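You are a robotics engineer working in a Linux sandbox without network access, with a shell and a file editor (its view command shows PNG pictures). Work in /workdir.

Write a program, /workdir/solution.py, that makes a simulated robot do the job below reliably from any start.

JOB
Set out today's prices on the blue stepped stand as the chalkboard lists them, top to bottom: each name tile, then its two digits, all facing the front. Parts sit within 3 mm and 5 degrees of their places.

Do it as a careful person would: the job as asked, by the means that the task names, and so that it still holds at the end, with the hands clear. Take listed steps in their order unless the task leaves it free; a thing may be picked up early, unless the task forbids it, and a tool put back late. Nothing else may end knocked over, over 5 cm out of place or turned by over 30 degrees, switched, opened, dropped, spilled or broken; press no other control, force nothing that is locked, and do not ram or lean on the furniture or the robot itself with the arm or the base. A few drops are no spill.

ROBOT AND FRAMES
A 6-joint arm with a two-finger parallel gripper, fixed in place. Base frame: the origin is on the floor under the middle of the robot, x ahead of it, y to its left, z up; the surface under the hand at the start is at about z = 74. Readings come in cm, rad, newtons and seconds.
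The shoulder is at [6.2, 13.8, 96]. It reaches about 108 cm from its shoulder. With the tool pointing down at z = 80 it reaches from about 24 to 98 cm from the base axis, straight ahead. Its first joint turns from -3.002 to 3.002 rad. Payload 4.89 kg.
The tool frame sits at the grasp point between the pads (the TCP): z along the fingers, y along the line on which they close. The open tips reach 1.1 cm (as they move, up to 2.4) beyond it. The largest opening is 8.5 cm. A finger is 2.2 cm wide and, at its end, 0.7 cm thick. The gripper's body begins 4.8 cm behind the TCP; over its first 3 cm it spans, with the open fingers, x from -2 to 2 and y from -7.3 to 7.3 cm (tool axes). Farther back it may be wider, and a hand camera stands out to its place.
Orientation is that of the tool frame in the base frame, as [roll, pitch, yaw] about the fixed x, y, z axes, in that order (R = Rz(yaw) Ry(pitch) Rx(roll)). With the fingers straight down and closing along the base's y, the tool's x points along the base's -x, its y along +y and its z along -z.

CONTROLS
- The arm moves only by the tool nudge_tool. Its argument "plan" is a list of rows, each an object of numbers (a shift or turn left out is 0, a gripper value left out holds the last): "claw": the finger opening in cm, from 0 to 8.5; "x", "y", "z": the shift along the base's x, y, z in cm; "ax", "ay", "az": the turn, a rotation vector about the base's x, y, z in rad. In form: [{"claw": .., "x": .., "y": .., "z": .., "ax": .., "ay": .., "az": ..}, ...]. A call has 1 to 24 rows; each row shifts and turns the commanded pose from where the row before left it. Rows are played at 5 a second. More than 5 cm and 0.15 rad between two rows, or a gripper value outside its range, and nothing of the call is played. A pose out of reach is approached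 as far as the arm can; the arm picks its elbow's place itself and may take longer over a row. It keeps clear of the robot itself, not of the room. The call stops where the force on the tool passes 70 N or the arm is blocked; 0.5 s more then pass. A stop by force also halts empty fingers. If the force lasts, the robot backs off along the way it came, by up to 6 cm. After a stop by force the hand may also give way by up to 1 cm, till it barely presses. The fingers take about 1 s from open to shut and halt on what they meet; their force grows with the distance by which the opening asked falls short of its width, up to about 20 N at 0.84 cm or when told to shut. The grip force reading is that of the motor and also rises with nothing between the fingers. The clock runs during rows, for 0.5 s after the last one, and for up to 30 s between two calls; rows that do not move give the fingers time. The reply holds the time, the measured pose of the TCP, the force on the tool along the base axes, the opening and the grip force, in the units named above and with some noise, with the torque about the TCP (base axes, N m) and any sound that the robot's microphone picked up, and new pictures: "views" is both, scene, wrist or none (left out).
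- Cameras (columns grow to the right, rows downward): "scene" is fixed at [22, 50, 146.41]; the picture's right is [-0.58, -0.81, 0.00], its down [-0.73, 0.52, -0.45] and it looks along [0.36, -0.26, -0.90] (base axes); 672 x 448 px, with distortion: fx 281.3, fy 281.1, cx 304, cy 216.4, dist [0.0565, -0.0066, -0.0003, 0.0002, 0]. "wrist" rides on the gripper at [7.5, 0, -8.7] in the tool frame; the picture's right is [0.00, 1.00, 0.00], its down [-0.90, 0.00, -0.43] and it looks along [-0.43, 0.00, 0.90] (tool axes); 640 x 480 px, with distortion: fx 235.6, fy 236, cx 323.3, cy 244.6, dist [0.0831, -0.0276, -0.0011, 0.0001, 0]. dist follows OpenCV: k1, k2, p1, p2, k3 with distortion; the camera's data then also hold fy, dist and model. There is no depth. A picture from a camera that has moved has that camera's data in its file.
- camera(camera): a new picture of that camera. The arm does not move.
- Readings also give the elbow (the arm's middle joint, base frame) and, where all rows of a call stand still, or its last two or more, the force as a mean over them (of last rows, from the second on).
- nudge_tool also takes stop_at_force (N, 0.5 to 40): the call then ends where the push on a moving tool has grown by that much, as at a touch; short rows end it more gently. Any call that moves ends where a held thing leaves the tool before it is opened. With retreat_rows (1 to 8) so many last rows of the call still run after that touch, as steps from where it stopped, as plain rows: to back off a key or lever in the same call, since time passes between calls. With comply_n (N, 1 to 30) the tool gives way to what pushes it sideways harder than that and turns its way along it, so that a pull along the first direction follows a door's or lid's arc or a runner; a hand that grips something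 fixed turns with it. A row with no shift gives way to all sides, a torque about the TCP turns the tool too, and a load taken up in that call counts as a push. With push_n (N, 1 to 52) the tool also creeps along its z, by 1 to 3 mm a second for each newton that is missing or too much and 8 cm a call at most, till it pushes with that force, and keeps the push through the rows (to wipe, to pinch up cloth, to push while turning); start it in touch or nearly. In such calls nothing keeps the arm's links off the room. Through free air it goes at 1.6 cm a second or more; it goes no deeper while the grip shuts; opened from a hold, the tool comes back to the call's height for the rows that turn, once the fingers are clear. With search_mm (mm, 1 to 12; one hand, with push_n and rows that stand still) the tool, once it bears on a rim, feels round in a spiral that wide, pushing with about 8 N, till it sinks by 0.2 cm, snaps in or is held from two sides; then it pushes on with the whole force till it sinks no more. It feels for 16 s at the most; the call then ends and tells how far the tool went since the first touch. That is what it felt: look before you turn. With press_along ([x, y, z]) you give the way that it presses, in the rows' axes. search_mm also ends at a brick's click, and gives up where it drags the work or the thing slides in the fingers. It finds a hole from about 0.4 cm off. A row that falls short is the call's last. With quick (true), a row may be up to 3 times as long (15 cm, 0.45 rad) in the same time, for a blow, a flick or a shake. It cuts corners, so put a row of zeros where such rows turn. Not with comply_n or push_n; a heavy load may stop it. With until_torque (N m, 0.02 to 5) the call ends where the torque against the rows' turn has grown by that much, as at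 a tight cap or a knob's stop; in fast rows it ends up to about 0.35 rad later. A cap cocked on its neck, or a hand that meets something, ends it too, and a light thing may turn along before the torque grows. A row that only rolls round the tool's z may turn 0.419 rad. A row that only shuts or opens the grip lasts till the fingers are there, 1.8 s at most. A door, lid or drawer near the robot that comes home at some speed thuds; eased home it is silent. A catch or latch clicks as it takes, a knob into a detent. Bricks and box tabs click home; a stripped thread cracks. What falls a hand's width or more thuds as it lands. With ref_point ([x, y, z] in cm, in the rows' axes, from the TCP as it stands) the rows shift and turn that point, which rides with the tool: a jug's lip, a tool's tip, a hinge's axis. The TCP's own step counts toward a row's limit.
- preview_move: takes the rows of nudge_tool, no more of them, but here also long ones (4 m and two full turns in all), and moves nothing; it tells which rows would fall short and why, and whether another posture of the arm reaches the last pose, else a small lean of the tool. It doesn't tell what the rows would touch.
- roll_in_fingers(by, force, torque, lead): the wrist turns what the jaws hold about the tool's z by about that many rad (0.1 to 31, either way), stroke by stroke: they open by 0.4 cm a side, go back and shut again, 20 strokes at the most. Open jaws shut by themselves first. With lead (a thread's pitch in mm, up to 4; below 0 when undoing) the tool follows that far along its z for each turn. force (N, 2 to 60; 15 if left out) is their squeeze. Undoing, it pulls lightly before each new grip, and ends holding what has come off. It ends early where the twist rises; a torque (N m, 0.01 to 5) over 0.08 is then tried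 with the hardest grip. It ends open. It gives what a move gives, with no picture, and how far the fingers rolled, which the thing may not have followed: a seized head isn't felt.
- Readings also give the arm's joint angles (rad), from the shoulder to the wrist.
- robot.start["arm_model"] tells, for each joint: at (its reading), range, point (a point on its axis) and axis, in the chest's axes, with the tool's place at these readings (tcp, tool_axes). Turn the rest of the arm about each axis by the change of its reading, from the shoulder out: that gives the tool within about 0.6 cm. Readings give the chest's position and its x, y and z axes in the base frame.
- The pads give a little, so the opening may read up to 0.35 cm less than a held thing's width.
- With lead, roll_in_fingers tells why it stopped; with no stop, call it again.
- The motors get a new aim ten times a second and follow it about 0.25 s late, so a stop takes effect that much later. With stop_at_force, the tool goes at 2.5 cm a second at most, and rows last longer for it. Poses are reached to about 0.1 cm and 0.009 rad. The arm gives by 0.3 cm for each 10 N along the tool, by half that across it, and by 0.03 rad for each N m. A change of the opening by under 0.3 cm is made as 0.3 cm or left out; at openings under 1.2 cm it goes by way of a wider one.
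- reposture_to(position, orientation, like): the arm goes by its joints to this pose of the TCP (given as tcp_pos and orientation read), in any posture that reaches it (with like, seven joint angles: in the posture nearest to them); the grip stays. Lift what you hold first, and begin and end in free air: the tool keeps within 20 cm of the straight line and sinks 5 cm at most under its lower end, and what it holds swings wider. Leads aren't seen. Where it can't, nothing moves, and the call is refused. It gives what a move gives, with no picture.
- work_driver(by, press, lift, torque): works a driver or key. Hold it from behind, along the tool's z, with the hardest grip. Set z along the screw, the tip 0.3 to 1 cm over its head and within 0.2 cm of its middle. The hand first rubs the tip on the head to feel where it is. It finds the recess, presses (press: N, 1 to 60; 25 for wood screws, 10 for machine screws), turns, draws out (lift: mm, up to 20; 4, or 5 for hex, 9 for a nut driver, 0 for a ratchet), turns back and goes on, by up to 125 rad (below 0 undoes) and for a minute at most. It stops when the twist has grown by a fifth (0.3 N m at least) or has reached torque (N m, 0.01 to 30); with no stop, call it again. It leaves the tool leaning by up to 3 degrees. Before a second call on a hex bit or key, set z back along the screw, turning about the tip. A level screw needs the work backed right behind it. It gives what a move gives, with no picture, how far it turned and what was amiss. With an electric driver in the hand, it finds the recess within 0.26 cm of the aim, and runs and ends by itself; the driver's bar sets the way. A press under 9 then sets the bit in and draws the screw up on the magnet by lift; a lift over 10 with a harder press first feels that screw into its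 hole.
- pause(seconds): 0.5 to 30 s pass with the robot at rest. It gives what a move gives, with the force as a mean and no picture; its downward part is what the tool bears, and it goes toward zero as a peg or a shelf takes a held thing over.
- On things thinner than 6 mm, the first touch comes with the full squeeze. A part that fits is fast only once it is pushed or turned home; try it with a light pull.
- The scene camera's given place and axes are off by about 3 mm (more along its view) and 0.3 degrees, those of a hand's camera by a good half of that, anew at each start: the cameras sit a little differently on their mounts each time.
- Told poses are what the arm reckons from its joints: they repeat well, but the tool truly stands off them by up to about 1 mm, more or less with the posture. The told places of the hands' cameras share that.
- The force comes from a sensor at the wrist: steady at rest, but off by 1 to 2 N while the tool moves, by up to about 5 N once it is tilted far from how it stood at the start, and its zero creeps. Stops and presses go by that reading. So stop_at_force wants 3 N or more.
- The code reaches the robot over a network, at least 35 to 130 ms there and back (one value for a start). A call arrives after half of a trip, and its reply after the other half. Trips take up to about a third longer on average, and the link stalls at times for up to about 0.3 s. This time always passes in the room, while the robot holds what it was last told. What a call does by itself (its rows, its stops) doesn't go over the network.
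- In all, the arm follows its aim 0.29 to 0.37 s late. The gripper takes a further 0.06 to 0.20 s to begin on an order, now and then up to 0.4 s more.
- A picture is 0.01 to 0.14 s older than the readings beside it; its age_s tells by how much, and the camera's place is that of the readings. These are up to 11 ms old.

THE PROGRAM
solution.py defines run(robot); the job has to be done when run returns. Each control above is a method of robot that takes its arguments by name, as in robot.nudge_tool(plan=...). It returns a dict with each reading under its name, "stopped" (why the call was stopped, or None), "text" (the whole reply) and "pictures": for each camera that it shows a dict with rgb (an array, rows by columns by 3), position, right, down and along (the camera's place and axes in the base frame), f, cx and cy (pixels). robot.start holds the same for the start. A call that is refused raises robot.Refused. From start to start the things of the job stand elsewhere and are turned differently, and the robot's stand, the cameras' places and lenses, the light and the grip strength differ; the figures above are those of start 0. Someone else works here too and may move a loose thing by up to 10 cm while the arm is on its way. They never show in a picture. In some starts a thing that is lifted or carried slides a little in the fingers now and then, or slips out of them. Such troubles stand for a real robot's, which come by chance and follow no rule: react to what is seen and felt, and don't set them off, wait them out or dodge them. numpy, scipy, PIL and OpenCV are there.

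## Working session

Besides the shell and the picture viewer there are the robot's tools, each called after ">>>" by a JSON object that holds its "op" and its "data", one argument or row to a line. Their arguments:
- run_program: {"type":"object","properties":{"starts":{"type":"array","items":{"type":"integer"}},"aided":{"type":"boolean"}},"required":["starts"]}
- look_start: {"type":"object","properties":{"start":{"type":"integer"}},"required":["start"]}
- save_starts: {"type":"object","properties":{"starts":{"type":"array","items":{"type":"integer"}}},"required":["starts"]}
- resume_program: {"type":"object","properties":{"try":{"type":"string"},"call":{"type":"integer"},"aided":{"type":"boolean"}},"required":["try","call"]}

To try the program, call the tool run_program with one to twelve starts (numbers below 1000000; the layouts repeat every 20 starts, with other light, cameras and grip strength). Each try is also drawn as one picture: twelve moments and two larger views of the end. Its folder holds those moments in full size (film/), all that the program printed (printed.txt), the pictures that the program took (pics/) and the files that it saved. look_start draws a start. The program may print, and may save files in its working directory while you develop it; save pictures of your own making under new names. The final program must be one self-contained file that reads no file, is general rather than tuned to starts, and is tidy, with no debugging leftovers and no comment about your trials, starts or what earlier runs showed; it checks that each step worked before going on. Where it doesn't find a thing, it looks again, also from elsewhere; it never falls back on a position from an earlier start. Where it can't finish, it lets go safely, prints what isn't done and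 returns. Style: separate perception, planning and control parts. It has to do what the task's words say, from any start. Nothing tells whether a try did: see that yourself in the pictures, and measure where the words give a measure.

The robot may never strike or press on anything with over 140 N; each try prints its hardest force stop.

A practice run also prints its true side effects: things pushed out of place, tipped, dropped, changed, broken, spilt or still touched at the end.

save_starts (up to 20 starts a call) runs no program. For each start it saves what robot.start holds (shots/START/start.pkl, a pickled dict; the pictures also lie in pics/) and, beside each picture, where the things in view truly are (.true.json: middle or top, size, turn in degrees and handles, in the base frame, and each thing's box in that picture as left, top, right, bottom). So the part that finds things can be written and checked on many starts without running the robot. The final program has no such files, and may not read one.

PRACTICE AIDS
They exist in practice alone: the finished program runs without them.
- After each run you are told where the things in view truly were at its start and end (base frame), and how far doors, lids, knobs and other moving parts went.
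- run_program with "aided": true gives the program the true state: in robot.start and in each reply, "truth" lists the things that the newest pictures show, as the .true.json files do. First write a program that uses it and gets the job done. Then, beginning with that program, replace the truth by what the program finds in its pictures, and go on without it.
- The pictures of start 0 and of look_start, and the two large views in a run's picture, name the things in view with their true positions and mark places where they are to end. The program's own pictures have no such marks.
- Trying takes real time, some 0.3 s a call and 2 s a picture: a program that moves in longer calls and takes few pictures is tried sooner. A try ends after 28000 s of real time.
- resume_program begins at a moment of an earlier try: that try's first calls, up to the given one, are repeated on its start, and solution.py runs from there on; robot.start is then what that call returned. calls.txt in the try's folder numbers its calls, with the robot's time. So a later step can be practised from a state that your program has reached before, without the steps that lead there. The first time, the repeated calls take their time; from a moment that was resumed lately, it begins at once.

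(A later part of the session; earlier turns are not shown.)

```bash
cd /workdir; for d in runs/008_*; do echo "== $d"; sed 's/stopped in row \([0-9]*\): /R\1 /; s/; the commanded pose.*one//' $d/out.txt | grep -v '^board' | cut -c1-330; done
```

```text
== runs/008_start1
stand [55.07455829 -8.68718462 77.28      ] -90.51763644329358 [-0.11301068  0.13434506 -0.27721283 -0.00511571 -0.00174881  0.00917134] 797
   SLIP 2 five over [-0.16 -0.02  3.33] {'name': 'number five tile', 'centre': [72.5, -21.6, 92.1], 'size': [3.6, 1.4, 5.6], 'yaw': -91.0, 'tilt': 0, 'foot_top_z': [89.3, 95.0]} 1.4
   SLIP 2 five low [-0.18 -0.    3.35] {'name': 'number five tile', 'centre': [72.5, -21.6, 89.5], 'size': [3.6, 1.4, 5.6], 'yaw': -91.0, 'tilt': 0, 'foot_top_z': [86.7, 92.4]} 1.4
   SLIP 5 two over [-0.17  0.03  3.34] {'name': 'number two tile', 'centre': [68.1, -21.5, 89.9], 'size': [3.6, 1.4, 5.6], 'yaw': -90.0, 'tilt': 1, 'foot_top_z': [87.1, 92.8]} 1.4
   SLIP 5 two low [-0.17 -0.01  3.36] {'name': 'number two tile', 'centre': [68.1, -21.5, 87.3], 'size': [3.6, 1.4, 5.6], 'yaw': -90.0, 'tilt': 1, 'foot_top_z': [84.5, 90.2]} 1.4
   SLIP 7 seven low [-0.16 -0.05  3.33] {'name': 'number seven tile', 'centre': [63.8, -16.9, 85.1], 'size': [3.6, 1.4, 5.6], 'yaw': -91.0, 'tilt': 1, 'foot_top_z': [82.3, 88.0]} 1.4
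   SHORT 9 onion (0, 0) 1.19
   SHORT 12 orange (0, 0) 1.44
== runs/008_start2
stand [47.87062416 36.97357834 77.28      ] -44.88895311686301 [ 8.07081443e-02 -8.83132491e-03 -2.96215905e-01 -6.29463323e-03
  8.66100048e-04 -2.55357517e-04] 604
   SHORT 0 tomato (0, 0) 1.45
   SHORT 0 tomato (0.1, 0) 1.46
   SHORT 0 tomato (-0.1, 0) 1.42
   SHORT 0 tomato (0, 0.12) 1.46
   SHORT 0 tomato (0, -0.12) 1.44
   SHORT 0 tomato (0, 0) 1.44
   SHORT 1 eight (0, 0) 1.42
   SHORT 1 eight (0.1, 0) 1.41
   SHORT 1 eight (-0.1, 0) 1.42
   SHORT 1 eight (0, 0.12) 1.39
   SHORT 1 eight (0, -0.12) 1.41
   SHORT 1 eight (0, 0) 1.41
MOVED 2 over 137.8 number eight tile [81.8, 7.8, 77.4] -23.0 -> [69.3, 44.9, 75.8] 134.0 90
MOVED 2 over 137.8 number eight tile [79.1, 1.4, 77.4] -23.0 -> [81.8, 7.8, 77.4] -23.0 0
   SHORT 2 five (0, 0) 1.37
   SHORT 2 five (0.1, 0) 1.36
   SHORT 2 five (-0.1, 0) 1.37
   SHORT 2 five (0, 0.12) 1.36
   SHORT 2 five (0, -0.12) 1.36
   SHORT 2 five (0, 0) 1.36
   SLIP 3 cassava over [-0.15 -0.01  3.14] {'name': 'cassava name tile', 'centre': [57.1, 46.4, 90.0], 'size': [10.0, 1.4, 5.6], 'yaw': -44.0, 'tilt': 4, 'foot_top_z': [86.8, 93.1]} 1.4
   SLIP 3 cassava low [-0.2   0.    3.16] {'name': 'cassava name tile', 'centre': [57.1, 46.4, 87.4], 'size': [10.0, 1.4, 5.6], 'yaw': -44.0, 'tilt': 4, 'foot_top_z': [84.2, 90.5]} 1.4
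   SHORT 3 cassava (0, 0) 1.07
   SHORT 3 cassava (0.1, 0) 1.07
   SHORT 3 cassava (-0.1, 0) 1.04
   SHORT 3 cassava (0, 0.12) 1.74
   SHORT 3 cassava (0, -0.12) 1.01
   SHORT 3 cassava (0, 0) 1.02
STOP 4 carry 212.2 R5 the held thing left the tool [63.74, 21.49, 88.44] 0.0
MOVED 4 lost 221.1 number four tile [72.4, 19.4, 77.4] -23.0 -> [77.2, 25.2, 74.7] -149.0 90
   DROP 4 four carry dt 10.4 tcp in stand [22.2  0.2 11.2] from pick [-8.7  2.1  7.8] [([77.2, 25.2, 74.7], [29.1, 12.4, -2.6], -149.0, 90)]
   SHORT 5 two (0, 0) 1.31
   SHORT 5 two (0.1, 0) 1.29
   SHORT 5 two (-0.1, 0) 1.31
   SHORT 5 two (0, 0.12) 1.29
   SHORT 5 two (0, -0.12) 1.28
   SHORT 5 two (0, 0) 1.27
   SHORT 6 lime (0, 0) 1.34
   SHORT 6 lime (0.1, 0) 1.39
   SHORT 6 lime (-0.1, 0) 1.37
   SHORT 6 lime (0, 0.12) 1.35
   SHORT 6 lime (0, -0.12) 1.33
   SHORT 6 lime (0, 0) 1.33
   SHORT 7 seven (0, 0) 1.38
   SHORT 7 seven (0.1, 0) 1.38
   SHORT 7 seven (-0.1, 0) 1.38
   SHORT 7 seven (0, 0.12) 1.37
   SHORT 7 seven (0, -0.12) 1.36
   SHORT 7 seven (0, 0) 1.36
   SHORT 8 zero (0, 0) 1.39
   SHORT 8 zero (0.1, 0) 1.38
   SHORT 8 zero (-0.1, 0) 1.38
   SHORT 8 zero (0, 0.12) 1.37
   SHORT 8 zero (0, -0.12) 1.34
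   SHORT 8 zero (0, 0) 1.34
   SHORT 9 onion (0, 0) 1.36
   SHORT 9 onion (0.1, 0) 1.37
   SHORT 9 onion (-0.1, 0) 1.28
   SHORT 9 onion (0, 0.12) 1.3
   SHORT 9 onion (0, -0.12) 1.32
   SHORT 9 onion (0, 0) 1.31
   SHORT 10 five (0, 0) 1.4
   SHORT 10 five (0.1, 0) 1.4
   SHORT 10 five (-0.1, 0) 1.4
   SHORT 10 five (0, 0.12) 1.39
   SHORT 10 five (0, -0.12) 1.39
   SHORT 10 five (0, 0) 1.39
STOP 11 approach 470.9 None [69.02, 44.51, 87.75] 4.0
BLOCKED 11 [69.12, 44.55, 86.56] R1 the force on the tool changed by as much as was asked; the commanded pose now lies on the row's line, as far along as the tool got
BAD GRIP 11 2.37
   DROP 11 eight carry dt 15.5 tcp in stand [12.8  4.4 11.4] from pick [ -9.3 -13.9   9.7] [([69.3, 44.9, 75.8], [9.6, 20.7, -1.5], 134.0, 90)]
   SHORT 12 orange (0, 0) 1.31
   SHORT 12 orange (0.1, 0) 1.32
   SHORT 12 orange (-0.1, 0) 1.27
   SHORT 12 orange (0, 0.12) 1.3
   SHORT 12 orange (0, -0.12) 1.27
   SHORT 12 orange (0, 0) 1.27
   SHORT 13 three (0, 0) 1.39
   SHORT 13 three (0.1, 0) 1.38
   SHORT 13 three (-0.1, 0) 1.37
   SHORT 13 three (0, 0.12) 1.88
   SHORT 13 three (0, -0.12) 1.89
   SHORT 13 three (0, 0) 1.89
   SHORT 14 five (0, 0) 1.37
   SHORT 14 five (0.1, 0) 1.36
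   SHORT 14 five (-0.1, 0) 1.37
   SHORT 14 five (0, 0.12) 1.34
   SHORT 14 five (0, -0.12) 1.34
   SHORT 14 five (0, 0) 1.34
lime name tile [0.7 8.8 6.2] -44.0 9 | orange name tile [0.1 0.  1.9] -45.0 9 | tomato name tile [ 0.1 17.6 10.7] -45.0 9 | onion name tile [1.1 4.4 4. ] -45.0 8 | cassava name tile [-0.3 13.2  8.5] -45.0 10 | number five tile [16.4 17.8 10.3] 24.0 90 | number zero tile [16.1  8.6  5.9] 28.0 90 | number eight tile [ 9.6 20.7 -1.
== runs/008_start3
stand [52.19481833 32.67712354 77.28      ] -45.20280873593883 [-0.09970784  0.44708628 -0.16910955  0.0016934   0.00087816  0.00456152] 814
STOP 0 carry 60.4 R12 the held thing left the tool [53.75, 34.17, 91.41] 0.0
MOVED 0 lost 68.5 tomato name tile [35.3, 56.5, 77.4] -47.0 -> [46.6, 27.9, 76.8] -43.0 0
   DROP 0 tomato carry dt 11.0 tcp in stand [ 0.   2.2 14.1] from pick [ 18.5 -22.3  10.8] [([46.6, 27.9, 76.8], [-0.6, -7.3, -0.5], -43.0, 0)]
STOP 10 carry 286.7 R5 the held thing left the tool [69.58, 12.57, 88.45] 0.0
MOVED 10 lost 295.0 number five tile [78.7, 8.1, 77.4] -77.0 -> [82.6, 9.6, 76.3] -51.0 90
   DROP 10 five carry dt 10.2 tcp in stand [26.5 -1.8 11.2] from pick [-9.1  4.5  7.8] [([82.6, 9.6, 76.3], [37.8, 5.3, -1.0], -51.0, 90)]
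STOP 11 carry 316.7 R13 the held thing left the tool [64.06, 26.74, 88.81] 0.0
MOVED 11 lost 325.2 number eight tile [74.9, -6.4, 77.4] -77.0 -> [57.1, 15.8, 74.7] -8.0 90
   DROP 11 eight carry dt 11.7 tcp in stand [12.6  4.2 11.5] from pick [-17.6  31.5   8.2] [([57.1, 15.8, 74.7], [15.4, -8.4, -2.6], -8.0, 90)]
number five tile [37.9  5.2 -1. ] -51.0 90 | number eight tile [15.4 -8.4 -2.6] -8.0 90 | 
== runs/008_start4
stand [55.21556705 36.71394616 77.28      ] -44.98790226425663 [-0.1727969  -0.06708816 -0.11399493 -0.00790033  0.00251813 -0.00190505] 608
   SHORT 0 tomato (0, 0) 1.19
   SHORT 0 tomato (0.1, 0) 1.06
   SHORT 0 tomato (-0.1, 0) 1.06
   SHORT 0 tomato (0, 0.12) 0.97
   SHORT 0 tomato (0, -0.12) 0.98
   SHORT 0 tomato (0, 0) 0.89
   SHORT 1 eight (0, 0) 1.44
   SHORT 1 eight (0.1, 0) 1.45
   SHORT 1 eight (-0.1, 0) 1.43
   SHORT 1 eight (0, 0.12) 1.41
   SHORT 1 eight (0, -0.12) 1.42
   SHORT 1 eight (0, 0) 1.42
MOVED 2 low 137.3 number eight tile [92.1, 6.8, 77.4] -52.0 -> [83.5, 52.7, 74.7] -122.0 90
MOVED 2 low 137.3 number eight tile [86.5, 2.5, 77.4] -52.0 -> [92.1, 6.8, 77.4] -52.0 0
   SHORT 2 five (0, 0) 1.33
   SHORT 2 five (0.1, 0) 1.33
   SHORT 2 five (-0.1, 0) 1.33
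   SHORT 2 five (0, 0.12) 1.33
   SHORT 2 five (0, -0.12) 1.32
   SHORT 2 five (0, 0) 1.32
   SHORT 3 cassava (0, 0) 1.35
   SHORT 3 cassava (0.1, 0) 1.33
   SHORT 3 cassava (-0.1, 0) 1.34
   SHORT 3 cassava (0, 0.12) 1.3
   SHORT 3 cassava (0, -0.12) 1.22
   SHORT 3 cassava (0, 0) 1.12
   SHORT 4 four (0, 0) 1.43
   SHORT 4 four (0.1, 0) 1.42
   SHORT 4 four (-0.1, 0) 1.41
   SHORT 4 four (0, 0.12) 1.4
   SHORT 4 four (0, -0.12) 1.4
   SHORT 4 four (0, 0) 1.4
   SLIP 5 two over [-0.05  0.17  3.19] {'name': 'number two tile', 'centre': [73.2, 36.6, 89.9], 'size': [3.6, 1.4, 5.6], 'yaw': -44.0, 'tilt': 9, 'foot_top_z': [87.0, 92.8]} 1.6
STOP 5 over 248.1 None [73.26, 36.46, 90.82] 1.6
   SLIP 5 two low [-0.07  0.19  3.2 ] {'name': 'number two tile', 'centre': [73.0, 36.3, 87.6], 'size': [3.6, 1.4, 5.6], 'yaw': -43.0, 'tilt': 7, 'foot_top_z': [84.7, 90.5]} 1.6
   SHORT 5 two (0, 0) 2.02
STOP 5 short 252.1 None [73.28, 36.5, 91.08] 1.6
   SHORT 5 two (0.1, 0) 2.03
STOP 5 short 255.4 None [73.32, 36.5, 91.08] 1.64
   SHORT 5 two (-0.1, 0) 2.37
STOP 5 short 258.6 None [73.26, 36.56, 91.05] 1.6
   SHORT 5 two (0, 0.12) 2.1
STOP 5 short 261.9 None [73.34, 36.61, 91.13] 1.6
   SHORT 5 two (0, -0.12) 2.36
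   SHORT 5 two (0, 0) 2.01
   SHORT 6 lime (0, 0) 1.49
   SHORT 6 lime (0.1, 0) 1.47
   SHORT 6 lime (-0.1, 0) 1.45
   SHORT 6 lime (0, 0.12) 1.44
   SHORT 6 lime (0, -0.12) 1.34
   SHORT 6 lime (0, 0) 1.27
   SHORT 7 seven (0, 0) 1.37
   SHORT 7 seven (0.1, 0) 1.39
   SHORT 7 seven (-0.1, 0) 1.36
   SHORT 7 seven (0, 0.12) 1.36
   SHORT 7 seven (0, -0.12) 1.38
   SHORT 7 seven (0, 0) 1.35
   SLIP 8 zero over [-0.15  0.19  3.24] {'name': 'number zero tile', 'centre': [70.0, 33.5, 87.7], 'size': [3.6, 1.4, 5.6], 'yaw': -44.0, 'tilt': 9, 'foot_top_z': [84.8, 90.5]} 1.6
STOP 8 over 359.2 None [70.15, 33.36, 88.66] 1.6
   SLIP 8 zero low [-0.21  0.16  3.24] {'name': 'number zero tile', 'centre': [69.8, 33.3, 85.4], 'size': [3.6, 1.4, 5.6], 'yaw': -43.0, 'tilt': 7, 'foot_top_z': [82.4, 88.3]} 1.6
   SHORT 8 zero (0, 0) 2.03
STOP 8 short 363.3 None [70.16, 33.36, 88.77] 1.6
   SHORT 8 zero (0.1, 0) 2.04
STOP 8 short 366.4 None [70.13, 33.37, 88.83] 1.6
   SHORT 8 zero (-0.1, 0) 2.18
STOP 8 short 369.6 None [70.11, 33.43, 88.81] 1.56
   SHORT 8 zero (0, 0.12) 2.18
STOP 8 short 372.7 None [70.22, 33.49, 88.86] 1.6
   SHORT 8 zero (0, -0.12) 2.2
   SHORT 8 zero (0, 0) 2.01
   SHORT 9 onion (0, 0) 1.41
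   SHORT 9 onion (0.1, 0) 1.29
   SHORT 9 onion (-0.1, 0) 1.22
   SHORT 9 onion (0, 0.12) 1.18
   SHORT 9 onion (0, -0.12) 1.15
   SHORT 9 onion (0, 0) 1.06
   SHORT 10 five (0, 0) 1.47
   SHORT 10 five (0.1, 0) 1.44
   SHORT 10 five (-0.1, 0) 1.45
   SHORT 10 five (0, 0.12) 1.43
   SHORT 10 five (0, -0.12) 1.43
   SHORT 10 five (0, 0) 1.43
unreachable {'name': 'number eight tile', 'centre': [83.5, 52.7, 74.7], 'size': [3.6, 1.4, 5.6], 'yaw': -122.0, 'tilt': 90, 'foot_top_z': [74.0, 75.4]}
STOP 11 approach 464.1 None [80.02, 50.46, 94.2] 3.41
unreachable {'name': 'number eight tile', 'centre': [83.5, 52.7, 74.7], 'size': [3.6, 1.4, 5.6], 'yaw': -122.0, 'tilt': 90, 'foot_top_z': [74.0, 75.4]}
BLOCKED 11 [82.0, 51.69, 83.93] None
BAD GRIP 11 0.0
STOP 11 carry 472.2 None [82.0, 51.68, 84.36] 0.0
STOP 11 carry 475.2 None [81.81, 51.67, 86.46] 8.52
STOP 11 carry 476.3 None [81.66, 51.52, 87.01] 8.52
   DROP 11 eight carry dt 5.9 tcp in stand [ 8.4 29.5  7.1] from pick [-1.5 -1.   6.5] [([83.5, 52.7, 74.7], [8.7, 31.3, -2.6], -122.0, 90)]
   SHORT 12 orange (0, 0) 1.35
   SHORT 12 orange (0.1, 0) 1.36
   SHORT 12 orange (-0.1, 0) 1.27
   SHORT 12 orange (0, 0.12) 1.21
   SHORT 12 orange (0, -0.12) 1.11
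   SHORT 12 orange (0, 0) 1.04
   SHORT 13 three (0, 0) 1.42
   SHORT 13 three (0.1, 0) 1.4
   SHORT 13 three (-0.1, 0) 1.39
   SHORT 13 three (0, 0.12) 1.39
   SHORT 13 three (0, -0.12) 1.37
   SHORT 13 three (0, 0) 1.37
   SLIP 14 five over [-0.06  0.13  3.24] {'name': 'number five tile', 'centre': [63.7, 27.2, 83.3], 'size': [3.6, 1.4, 5.6], 'yaw': -45.0, 'tilt': 6, 'foot_top_z': [80.4, 86.2]} 1.52
STOP 14 over 570.9 None [63.82, 27.15, 84.24] 1.56
   SLIP 14 five low [-0.04  0.17  3.32] {'name': 'number five tile', 'centre': [63.6, 27.0, 80.9], 'size': [3.6, 1.4, 5.6], 'yaw': -44.0, 'tilt': 7, 'foot_top_z': [78.1, 83.8]} 1.56
   SHORT 14 five (0, 0) 1.91
STOP 14 short 575.0 None [63.8, 27.21, 84.31] 1.56
   SHORT 14 five (0.1, 0) 2.24
STOP 14 short 578.2 None [63.82, 27.24, 84.35] 1.6
   SHORT 14 five (-0.1, 0) 2.28
STOP 14 short 581.3 None [63.76, 27.2, 84.27] 1.52
   SHORT 14 five (0, 0.12) 2.15
STOP 14 short 584.4 None [63.88, 27.28, 84.35] 1.64
   SHORT 14 five (0, -0.12) 2.13
   SHORT 14 five (0, 0) 2.11
lime name tile [-0.1  8.8  6.2] -45.0 9 | orange name tile [-0.2  0.   1.9] -45.0 9 | tomato name tile [ 0.  17.7 10.6] -45.0 9 | onion name tile [0.1 4.4 4. ] -46.0 9 | cassava name tile [-0.1 13.2  8.4] -45.0 9 | number five tile [14.1 17.6  9.9] -45.0 64 | number three tile [12.9  0.   1.1] 135.0 114 | number eight tile [ 8.7
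== runs/008_start5
stand [ 54.99005601 -14.86221406  77.28      ] -90.22430941179339 [-1.37192061e-01 -6.46822729e-02 -3.22072141e-01 -7.45797028e-03
 -1.63478950e-04  3.07914621e-04] 594
   SHORT 0 tomato (0, 0) 1.44
   SHORT 0 tomato (0.1, 0) 1.4
   SHORT 0 tomato (-0.1, 0) 1.37
   SHORT 0 tomato (0, 0.12) 1.4
   SHORT 0 tomato (0, -0.12) 1.37
   SHORT 0 tomato (0, 0) 1.37
   SHORT 1 eight (0, 0) 1.43
   SHORT 1 eight (0.1, 0) 1.39
   SHORT 1 eight (-0.1, 0) 1.39
   SHORT 1 eight (0, 0.12) 1.39
   SHORT 1 eight (0, -0.12) 1.39
   SHORT 1 eight (0, 0) 1.39
   SHORT 2 five (0, 0) 1.39
   SHORT 2 five (0.1, 0) 1.39
   SHORT 2 five (-0.1, 0) 1.37
   SHORT 2 five (0, 0.12) 1.38
   SHORT 2 five (0, -0.12) 1.37
   SHORT 2 five (0, 0) 1.37
   SHORT 3 cassava (0, 0) 1.37
   SHORT 3 cassava (0.1, 0) 1.36
   SHORT 3 cassava (-0.1, 0) 1.38
   SHORT 3 cassava (0, 0.12) 1.36
   SHORT 3 cassava (0, -0.12) 1.32
   SHORT 3 cassava (0, 0) 1.32
   SHORT 4 four (0, 0) 1.45
   SHORT 4 four (0.1, 0) 1.44
   SHORT 4 four (-0.1, 0) 1.45
   SHORT 4 four (0, 0.12) 1.41
   SHORT 4 four (0, -0.12) 1.43
   SHORT 4 four (0, 0) 1.42
   SHORT 5 two (0, 0) 1.36
   SHORT 5 two (0.1, 0) 1.38
   SHORT 5 two (-0.1, 0) 1.35
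   SHORT 5 two (0, 0.12) 1.36
   SHORT 5 two (0, -0.12) 1.36
   SHORT 5 two (0, 0) 1.36
   SHORT 6 lime (0, 0) 1.29
   SHORT 6 lime (0.1, 0) 1.34
   SHORT 6 lime (-0.1, 0) 1.29
   SHORT 6 lime (0, 0.12) 1.28
   SHORT 6 lime (0, -0.12) 1.3
   SHORT 6 lime (0, 0) 1.3
   SHORT 7 seven (0, 0) 1.41
   SHORT 7 seven (0.1, 0) 1.39
   SHORT 7 seven (-0.1, 0) 1.38
   SHORT 7 seven (0, 0.12) 1.38
   SHORT 7 seven (0, -0.12) 1.37
   SHORT 7 seven (0, 0) 1.37
   SHORT 8 zero (0, 0) 1.37
   SHORT 8 zero (0.1, 0) 1.38
   SHORT 8 zero (-0.1, 0) 1.36
   SHORT 8 zero (0, 0.12) 1.36
   SHORT 8 zero (0, -0.12) 1.37
   SHORT 8 zero (0, 0) 1.37
   SHORT 9 onion (0, 0) 1.37
   SHORT 9 onion (0.1, 0) 1.37
   SHORT 9 onion (-0.1, 0) 1.35
   SHORT 9 onion (0, 0.12) 1.34
   SHORT 9 onion (0, -0.12) 1.34
   SHORT 9 onion (0, 0) 1.34
   SHORT 10 five (0, 0) 1.38
   SHORT 10 five (0.1, 0) 1.38
   SHORT 10 five (-0.1, 0) 1.36
   SHORT 10 five (0, 0.12) 1.38
   SHORT 10 five (0, -0.12) 1.36
   SHORT 10 five (0, 0) 1.36
   SHORT 11 eight (0, 0) 1.42
   SHORT 11 eight (0.1, 0) 1.4
   SHORT 11 eight (-0.1, 0) 1.39
   SHORT 11 eight (0, 0.12) 1.4
   SHORT 11 eight (0, -0.12) 1.37
   SHORT 11 eight (0, 0) 1.37
   SHORT 12 orange (0, 0) 1.36
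   SHORT 12 orange (0.1, 0) 1.36
   SHORT 12 orange (-0.1, 0) 1.38
   SHORT 12 orange (0, 0.12) 1.38
   SHORT 12 orange (0, -0.12) 1.35
   SHORT 12 orange (0, 0) 1.34
   SHORT 13 three (0, 0) 1.41
   SHORT 13 three (0.1, 0) 1.39
   SHORT 13 three (-0.1, 0) 1.39
   SHORT 13 three (0, 0.12) 1.39
   SHORT 13 three (0, -0.12) 1.4
   SHORT 13 three (0, 0) 1.4
   SHORT 14 five (0, 0) 1.42
   SHORT 14 five (0.1, 0) 1.41
   SHORT 14 five (-0.1, 0) 1.41
   SHORT 14 five (0, 0.12) 1.4
   SHORT 14 five (0, -0.12) 1.4
   SHORT 14 five (0, 0) 1.4
lime name tile [-1.1  8.8  6.2] -90.0 8 | orange name tile [-0.8  0.   1.8] -89.0 9 | tomato name tile [-0.7 17.6 10.6] -90.0 9 | onion name tile [-0.7  4.4  4. ] -90.0 9 | cassava name tile [-0.8 13.2  8.4] -90.0 9 | number five tile [11.2 17.7 10.4] -90.0 32 | number three tile [6.8 0.  1.8] -89.0 23 | number zero tile [11.2  
== runs/008_start6
stand [55.00497793 -6.45506339 77.28      ] -89.96711811294196 [-6.40384250e-03  3.62011746e-01 -9.30003619e-02 -7.08689480e-03
  1.79582584e-03 -2.18198918e-05] 482
   SLIP 0 tomato over [0.26 0.04 3.27] {'name': 'tomato name tile', 'centre': [72.5, -6.6, 92.2], 'size': [10.0, 1.4, 5.6], 'yaw': -90.0, 'tilt': 1, 'foot_top_z': [89.4, 95.0]} 1.4
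   SLIP 0 tomato low [ 0.26 -0.06  3.32] {'name': 'tomato name tile', 'centre': [72.6, -6.3, 89.6], 'size': [10.0, 1.4, 5.6], 'yaw': -90.0, 'tilt': 1, 'foot_top_z': [86.8, 92.4]} 1.4
   SHORT 0 tomato (0, 0) 1.48
   SHORT 0 tomato (0.1, 0) 1.49
   SHORT 0 tomato (-0.1, 0) 1.45
   SHORT 0 tomato (0, 0.12) 1.48
   SHORT 0 tomato (0, -0.12) 1.46
   SHORT 0 tomato (0, 0) 1.46
   SHORT 1 eight (0, 0) 1.38
   SHORT 1 eight (0.1, 0) 1.39
   SHORT 1 eight (-0.1, 0) 1.39
   SHORT 1 eight (0, 0.12) 1.4
   SHORT 1 eight (0, -0.12) 1.38
   SHORT 1 eight (0, 0) 1.38
   SHORT 2 five (0, 0) 1.43
   SHORT 2 five (0.1, 0) 1.42
   SHORT 2 five (-0.1, 0) 1.42
   SHORT 2 five (0, 0.12) 1.39
   SHORT 2 five (0, -0.12) 1.42
   SHORT 2 five (0, 0) 1.42
   SLIP 3 cassava over [-1.6   0.04  2.23] {'name': 'cassava name tile', 'centre': [68.1, -4.8, 90.9], 'size': [10.0, 1.4, 5.6], 'yaw': -89.0, 'tilt': 49, 'foot_top_z': [85.3, 96.5]} 1.4
   SLIP 3 cassava low [-1.54 -0.05  2.21] {'name': 'cassava name tile', 'centre': [68.2, -6.2, 87.9], 'size': [10.0, 1.4, 5.6], 'yaw': -90.0, 'tilt': 50, 'foot_top_z': [82.2, 93.5]} 1.4
   SHORT 3 cassava (0, 0) 2.87
STOP 3 short 191.5 None [68.21, -8.11, 90.32] 1.4
   SHORT 3 cassava (0.1, 0) 2.89
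   SHORT 3 cassava (-0.1, 0) 2.58
   SHORT 3 cassava (0, 0.12) 2.74
   SHORT 3 cassava (0, -0.12) 2.67
   SHORT 3 cassava (0, 0) 2.71
   SHORT 4 four (0, 0) 1.37
   SHORT 4 four (0.1, 0) 1.35
   SHORT 4 four (-0.1, 0) 1.35
   SHORT 4 four (0, 0.12) 1.37
   SHORT 4 four (0, -0.12) 1.34
   SHORT 4 four (0, 0) 1.34
   SHORT 5 two (0, 0) 1.41
   SHORT 5 two (0.1, 0) 1.41
   SHORT 5 two (-0.1, 0) 1.43
   SHORT 5 two (0, 0.12) 1.41
   SHORT 5 two (0, -0.12) 1.4
   SHORT 5 two (0, 0) 1.4
   SHORT 6 lime (0, 0) 1.4
   SHORT 6 lime (0.1, 0) 1.4
   SHORT 6 lime (-0.1, 0) 1.39
   SHORT 6 lime (0, 0.12) 1.36
   SHORT 6 lime (0, -0.12) 1.38
   SHORT 6 lime (0, 0) 1.37
   SHORT 7 seven (0, 0) 1.34
   SHORT 7 seven (0.1, 0) 1.36
   SHORT 7 seven (-0.1, 0) 1.35
   SHORT 7 seven (0, 0.12) 1.37
   SHORT 7 seven (0, -0.12) 1.33
   SHORT 7 seven (0, 0) 1.33
   SHORT 8 zero (0, 0) 1.38
   SHORT 8 zero (0.1, 0) 1.39
   SHORT 8 zero (-0.1, 0) 1.36
   SHORT 8 zero (0, 0.12) 1.36
   SHORT 8 zero (0, -0.12) 1.33
   SHORT 8 zero (0, 0) 1.33
   SLIP 9 onion over [-1.7   0.03  2.3 ] {'name': 'onion name tile', 'centre': [59.4, -4.7, 86.5], 'size': [10.0, 1.4, 5.6], 'yaw': -89.0, 'tilt': 48, 'foot_top_z': [80.9, 92.1]} 1.4
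STOP 9 over 416.5 None [59.42, -8.44, 86.55] 1.4
   SLIP 9 onion low [-1.69 -0.05  1.7 ] {'name': 'onion name tile', 'centre': [59.5, -6.8, 84.8], 'size': [10.0, 1.4, 5.6], 'yaw': -89.0, 'tilt': 59, 'foot_top_z': [79.1, 90.6]} 1.4
   SHORT 9 onion (0, 0) 3.24
   SHORT 9 onion (0.1, 0) 2.8
   SHORT 9 onion (-0.1, 0) 1.6
   SHORT 9 onion (0, 0.12) 1.68
   SHORT 9 onion (0, -0.12) 1.65
   SHORT 9 onion (0, 0) 1.65
   SHORT 10 five (0, 0) 1.39
   SHORT 10 five (0.1, 0) 1.38
   SHORT 10 five (-0.1, 0) 1.36
   SHORT 10 five (0, 0.12) 1.37
   SHORT 10 five (0, -0.12) 1.35
   SHORT 10 five (0, 0) 1.35
   SHORT 11 eight (0, 0) 1.4
   SHORT 11 eight (0.1, 0) 1.4
   SHORT 11 eight (-0.1, 0) 1.4
   SHORT 11 eight (0, 0.12) 1.39
   SHORT 11 eight (0, -0.12) 1.39
   SHORT 11 eight (0, 0) 1.39
STOP 12 carry 526.5 R9 the held thing left the tool [48.27, -5.63, 88.48] 0.0
MOVED 12 lost 534.5 orange name tile [72.6, 9.1, 77.4] -58.0 -> [46.2, 0.1, 74.7] -20.0 90
   DROP 12 orange carry dt 10.4 tcp in stand [-0.8 -6.7 11.2] from pick [-24.3 -14.7   7.9] [([46.2, 0.1, 74.7], [-6.6, -8.8, -2.6], -20.0, 90)]
   SHORT 13 three (0, 0) 1.37
   SHORT 13 three (0.1, 0) 1.35
   SHORT 13 three (-0.1, 0) 1.36
   SHORT 13 three (0, 0.12) 1.34
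   SHORT 13 three (0, -0.12) 1.36
   SHORT 13 three (0, 0) 1.36
STOP 14 over 596.6 None [55.16, -19.41, 85.32] 1.4
   SLIP 14 five low [-0.03  0.05  1.88] {'name': 'number five tile', 'centre': [55.1, -19.4, 83.4], 'size': [3.6, 1.4, 5.6], 'yaw': -90.0, 'tilt': 0, 'foot_top_z': [80.6, 86.2]} 1.4
   SHORT 14 five (0, 0) 3.35
   SHORT 14 five (0.1, 0) 2.76
   SHORT 14 five (-0.1, 0) 2.72
   SHORT 14 five (0, 0.12) 2.7
   SHORT 14 five (0, -0.12) 2.7
   SHORT 14 five (0, 0) 2.7
lime name tile [-0.5  8.8  6.4] -89.0 11 | orange name tile [-6.6 -8.8 -2.6] -20.0 90 | tomato name tile [-0.7 17.6 10.8] -90.0 11 | cassava name tile [-2.6 13.2  8.4] -90.0 8 | number three tile [12.2 -0.   1.5] 169.0 90 | number eight tile [ 8.4 17.5 11.3] -89.0 3 | 
```

```bash
cd /workdir && ls && ls src dev runs && wc -l src/*.py dev/*.py && cat src/10_base.py
```

```text
dev
pics
runs
shots
solution.py
src
start0
dev:
aided.py
base.py
built.py
cam.py
fitstand0.py
instest.py
lib.py
logger.py
m.png
m2.png
mont.py
sc0.png
sc12.png
sc18.png
sc6.png
t1.py
t2.py
t3.py
wr0.png
wr12.png
wr18.png
wr6.png

runs:
002_start13
003_start13
004_start13
005_start13
006_start0
006_start11
007_start0
008_start1
008_start2
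008_start3
008_start4
008_start5
008_start6

src:
10_base.py
20_views.py
60_arm.py
70_ctl.py
  140 src/10_base.py
  320 src/20_views.py
   96 src/60_arm.py
   61 src/70_ctl.py
  120 dev/aided.py
   24 dev/base.py
  617 dev/built.py
   23 dev/cam.py
   45 dev/fitstand0.py
   35 dev/instest.py
   44 dev/lib.py
   14 dev/logger.py
    7 dev/mont.py
   16 dev/t1.py
   16 dev/t2.py
   15 dev/t3.py
 1593 total
"""Set out the chalkboard's prices on the stepped stand.

Lengths are in cm, angles in rad. A pose is a 4x4 matrix. In the frame of a tile, of the stand
and of the board, x runs to the reader's right, y to the back and z up.
"""
from dataclasses import dataclass, field

import cv2
import numpy as np
from scipy.ndimage import gaussian_filter1d, map_coordinates, maximum_filter
from scipy.optimize import least_squares, linear_sum_assignment
from scipy.spatial.transform import Rotation

# =============================================================================================
# What the things and the hand look like
# =============================================================================================

TABLE_Z = 74.0

TILE_LENGTH = {"name": 10.0, "digit": 3.6}
TILE_THICK, TILE_HIGH = 1.4, 5.6
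RACK_SIZE = np.array([25.0, 18.0, 1.6])
RACK_FLOOR, RACK_PITCH = 0.6, 7.0

# The stand's origin is the middle of the rim of its lowest name slot.
STEPS, STEP_DEEP, STEP_RISE = 5, 4.4, 2.2
STAND_LEFT, STAND_RIGHT = -6.3, 18.7
SLOTS = (("name", 0.0), ("digit", 8.2), ("digit", 12.8))
RIM_OVER_TABLE, RIM_MARGIN, SLOT_DEEP = 3.28, 0.163, 1.68

# The board's origin is the middle of its slate.
SLATE_WIDE, SLATE_HIGH, BOARD_FRAME = 36.0, 30.0, 1.2
BOARD_LEAN, SLATE_OVER_TABLE = np.radians(24.0), 15.85

CAMERA_IN_TOOL = np.array([7.5, 0.0, -8.7])
CAMERA_PITCH = np.radians(25.5)
FULL_OPEN = 8.5


def tip_reach(opening):
    """How far the finger tips stand beyond the TCP."""
    return 2.4 - 1.3 * (opening / FULL_OPEN) ** 2.3


def hand_parts(opening):
    """Corners of the convex pieces of the fingers and the palm, in the tool frame."""
    pad, tip = opening / 2, tip_reach(opening)
    parts = [box_corners((-2.0, -4.0, -9.0), (2.0, 4.0, -6.4))]
    for side in (-1, 1):
        finger = box_corners((-1.1, pad, tip - 3.8), (1.1, pad + 1.3, tip))
        joint = box_corners((-1.9, pad, tip - 6.4), (1.9, pad + 1.3, tip - 4.0))
        outer = box_corners((-1.3, pad, tip - 5.9), (1.3, pad + 3.2, tip - 4.6))
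        root = box_corners((-1.9, 0.7, -9.0), (1.9, 2.0, -8.0))
        knuckle = box_corners((-0.9, 5.0, -9.5), (0.9, 6.9, -7.5))
        parts += [np.vstack(group) * (1, side, 1) for group in
                  ((finger,), (joint, outer), (joint, root), (outer, knuckle))]
    return parts


# =============================================================================================
# Geometry
# =============================================================================================

def make_pose(position=(0, 0, 0), rotation=np.eye(3)):
    pose = np.eye(4)
    pose[:3, :3], pose[:3, 3] = rotation, position
    return pose


def turn(axis, angle):
    return Rotation.from_euler(axis, angle).as_matrix()


def upright(x, y, z, yaw):
    return make_pose((x, y, z), turn("z", yaw))


def shifted(pose, offset):
    """The pose moved along its own axes."""
    return pose @ make_pose(offset)


def raised(pose, height):
    return make_pose((0, 0, height)) @ pose


def perturbed(pose, change):
    """The pose moved by change[:3] and turned by the vector change[3:], in its own axes."""
    return pose @ make_pose(change[:3], Rotation.from_rotvec(change[3:]).as_matrix())


def carry(pose, points):
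    return np.asarray(points, float) @ pose[:3, :3].T + pose[:3, 3]


def yaw_of(pose):
    return np.arctan2(pose[1, 0], pose[0, 0])


def wrap(angle):
    return (angle + np.pi) % (2 * np.pi) - np.pi


def unit(vectors):
    return vectors / np.maximum(np.linalg.norm(vectors, axis=-1, keepdims=True), 1e-9)


def apart(a, b):
    return np.linalg.norm(a[:3, 3] - b[:3, 3])


def grid(xs, ys, zs):
    return np.stack(np.meshgrid(xs, ys, zs, indexing="ij"), -1).reshape(-1, 3).astype(float)


def box_corners(low, high):
    return grid(*zip(low, high))


def tile_size(kind):
    return np.array([TILE_LENGTH[kind], TILE_THICK, TILE_HIGH])


def slot_rim(step, column):
    """Middle of a slot's rim in the stand's frame; step 0 is the lowest."""
    return np.array([SLOTS[column][1], step * STEP_DEEP, step * STEP_RISE])


def seated_pose(stand, step, column):
    return shifted(stand, slot_rim(step, column) + (0, 0, TILE_HIGH / 2 - SLOT_DEEP))


def slate_pose(board):
    """The slate's own frame: its face is the plane y = 0."""
    return board @ make_pose(rotation=turn("x", -BOARD_LEAN))


def tool_pose(reply):
    return make_pose(reply["tcp_pos"], Rotation.from_euler("xyz", reply["orientation"]).as_matrix())
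```

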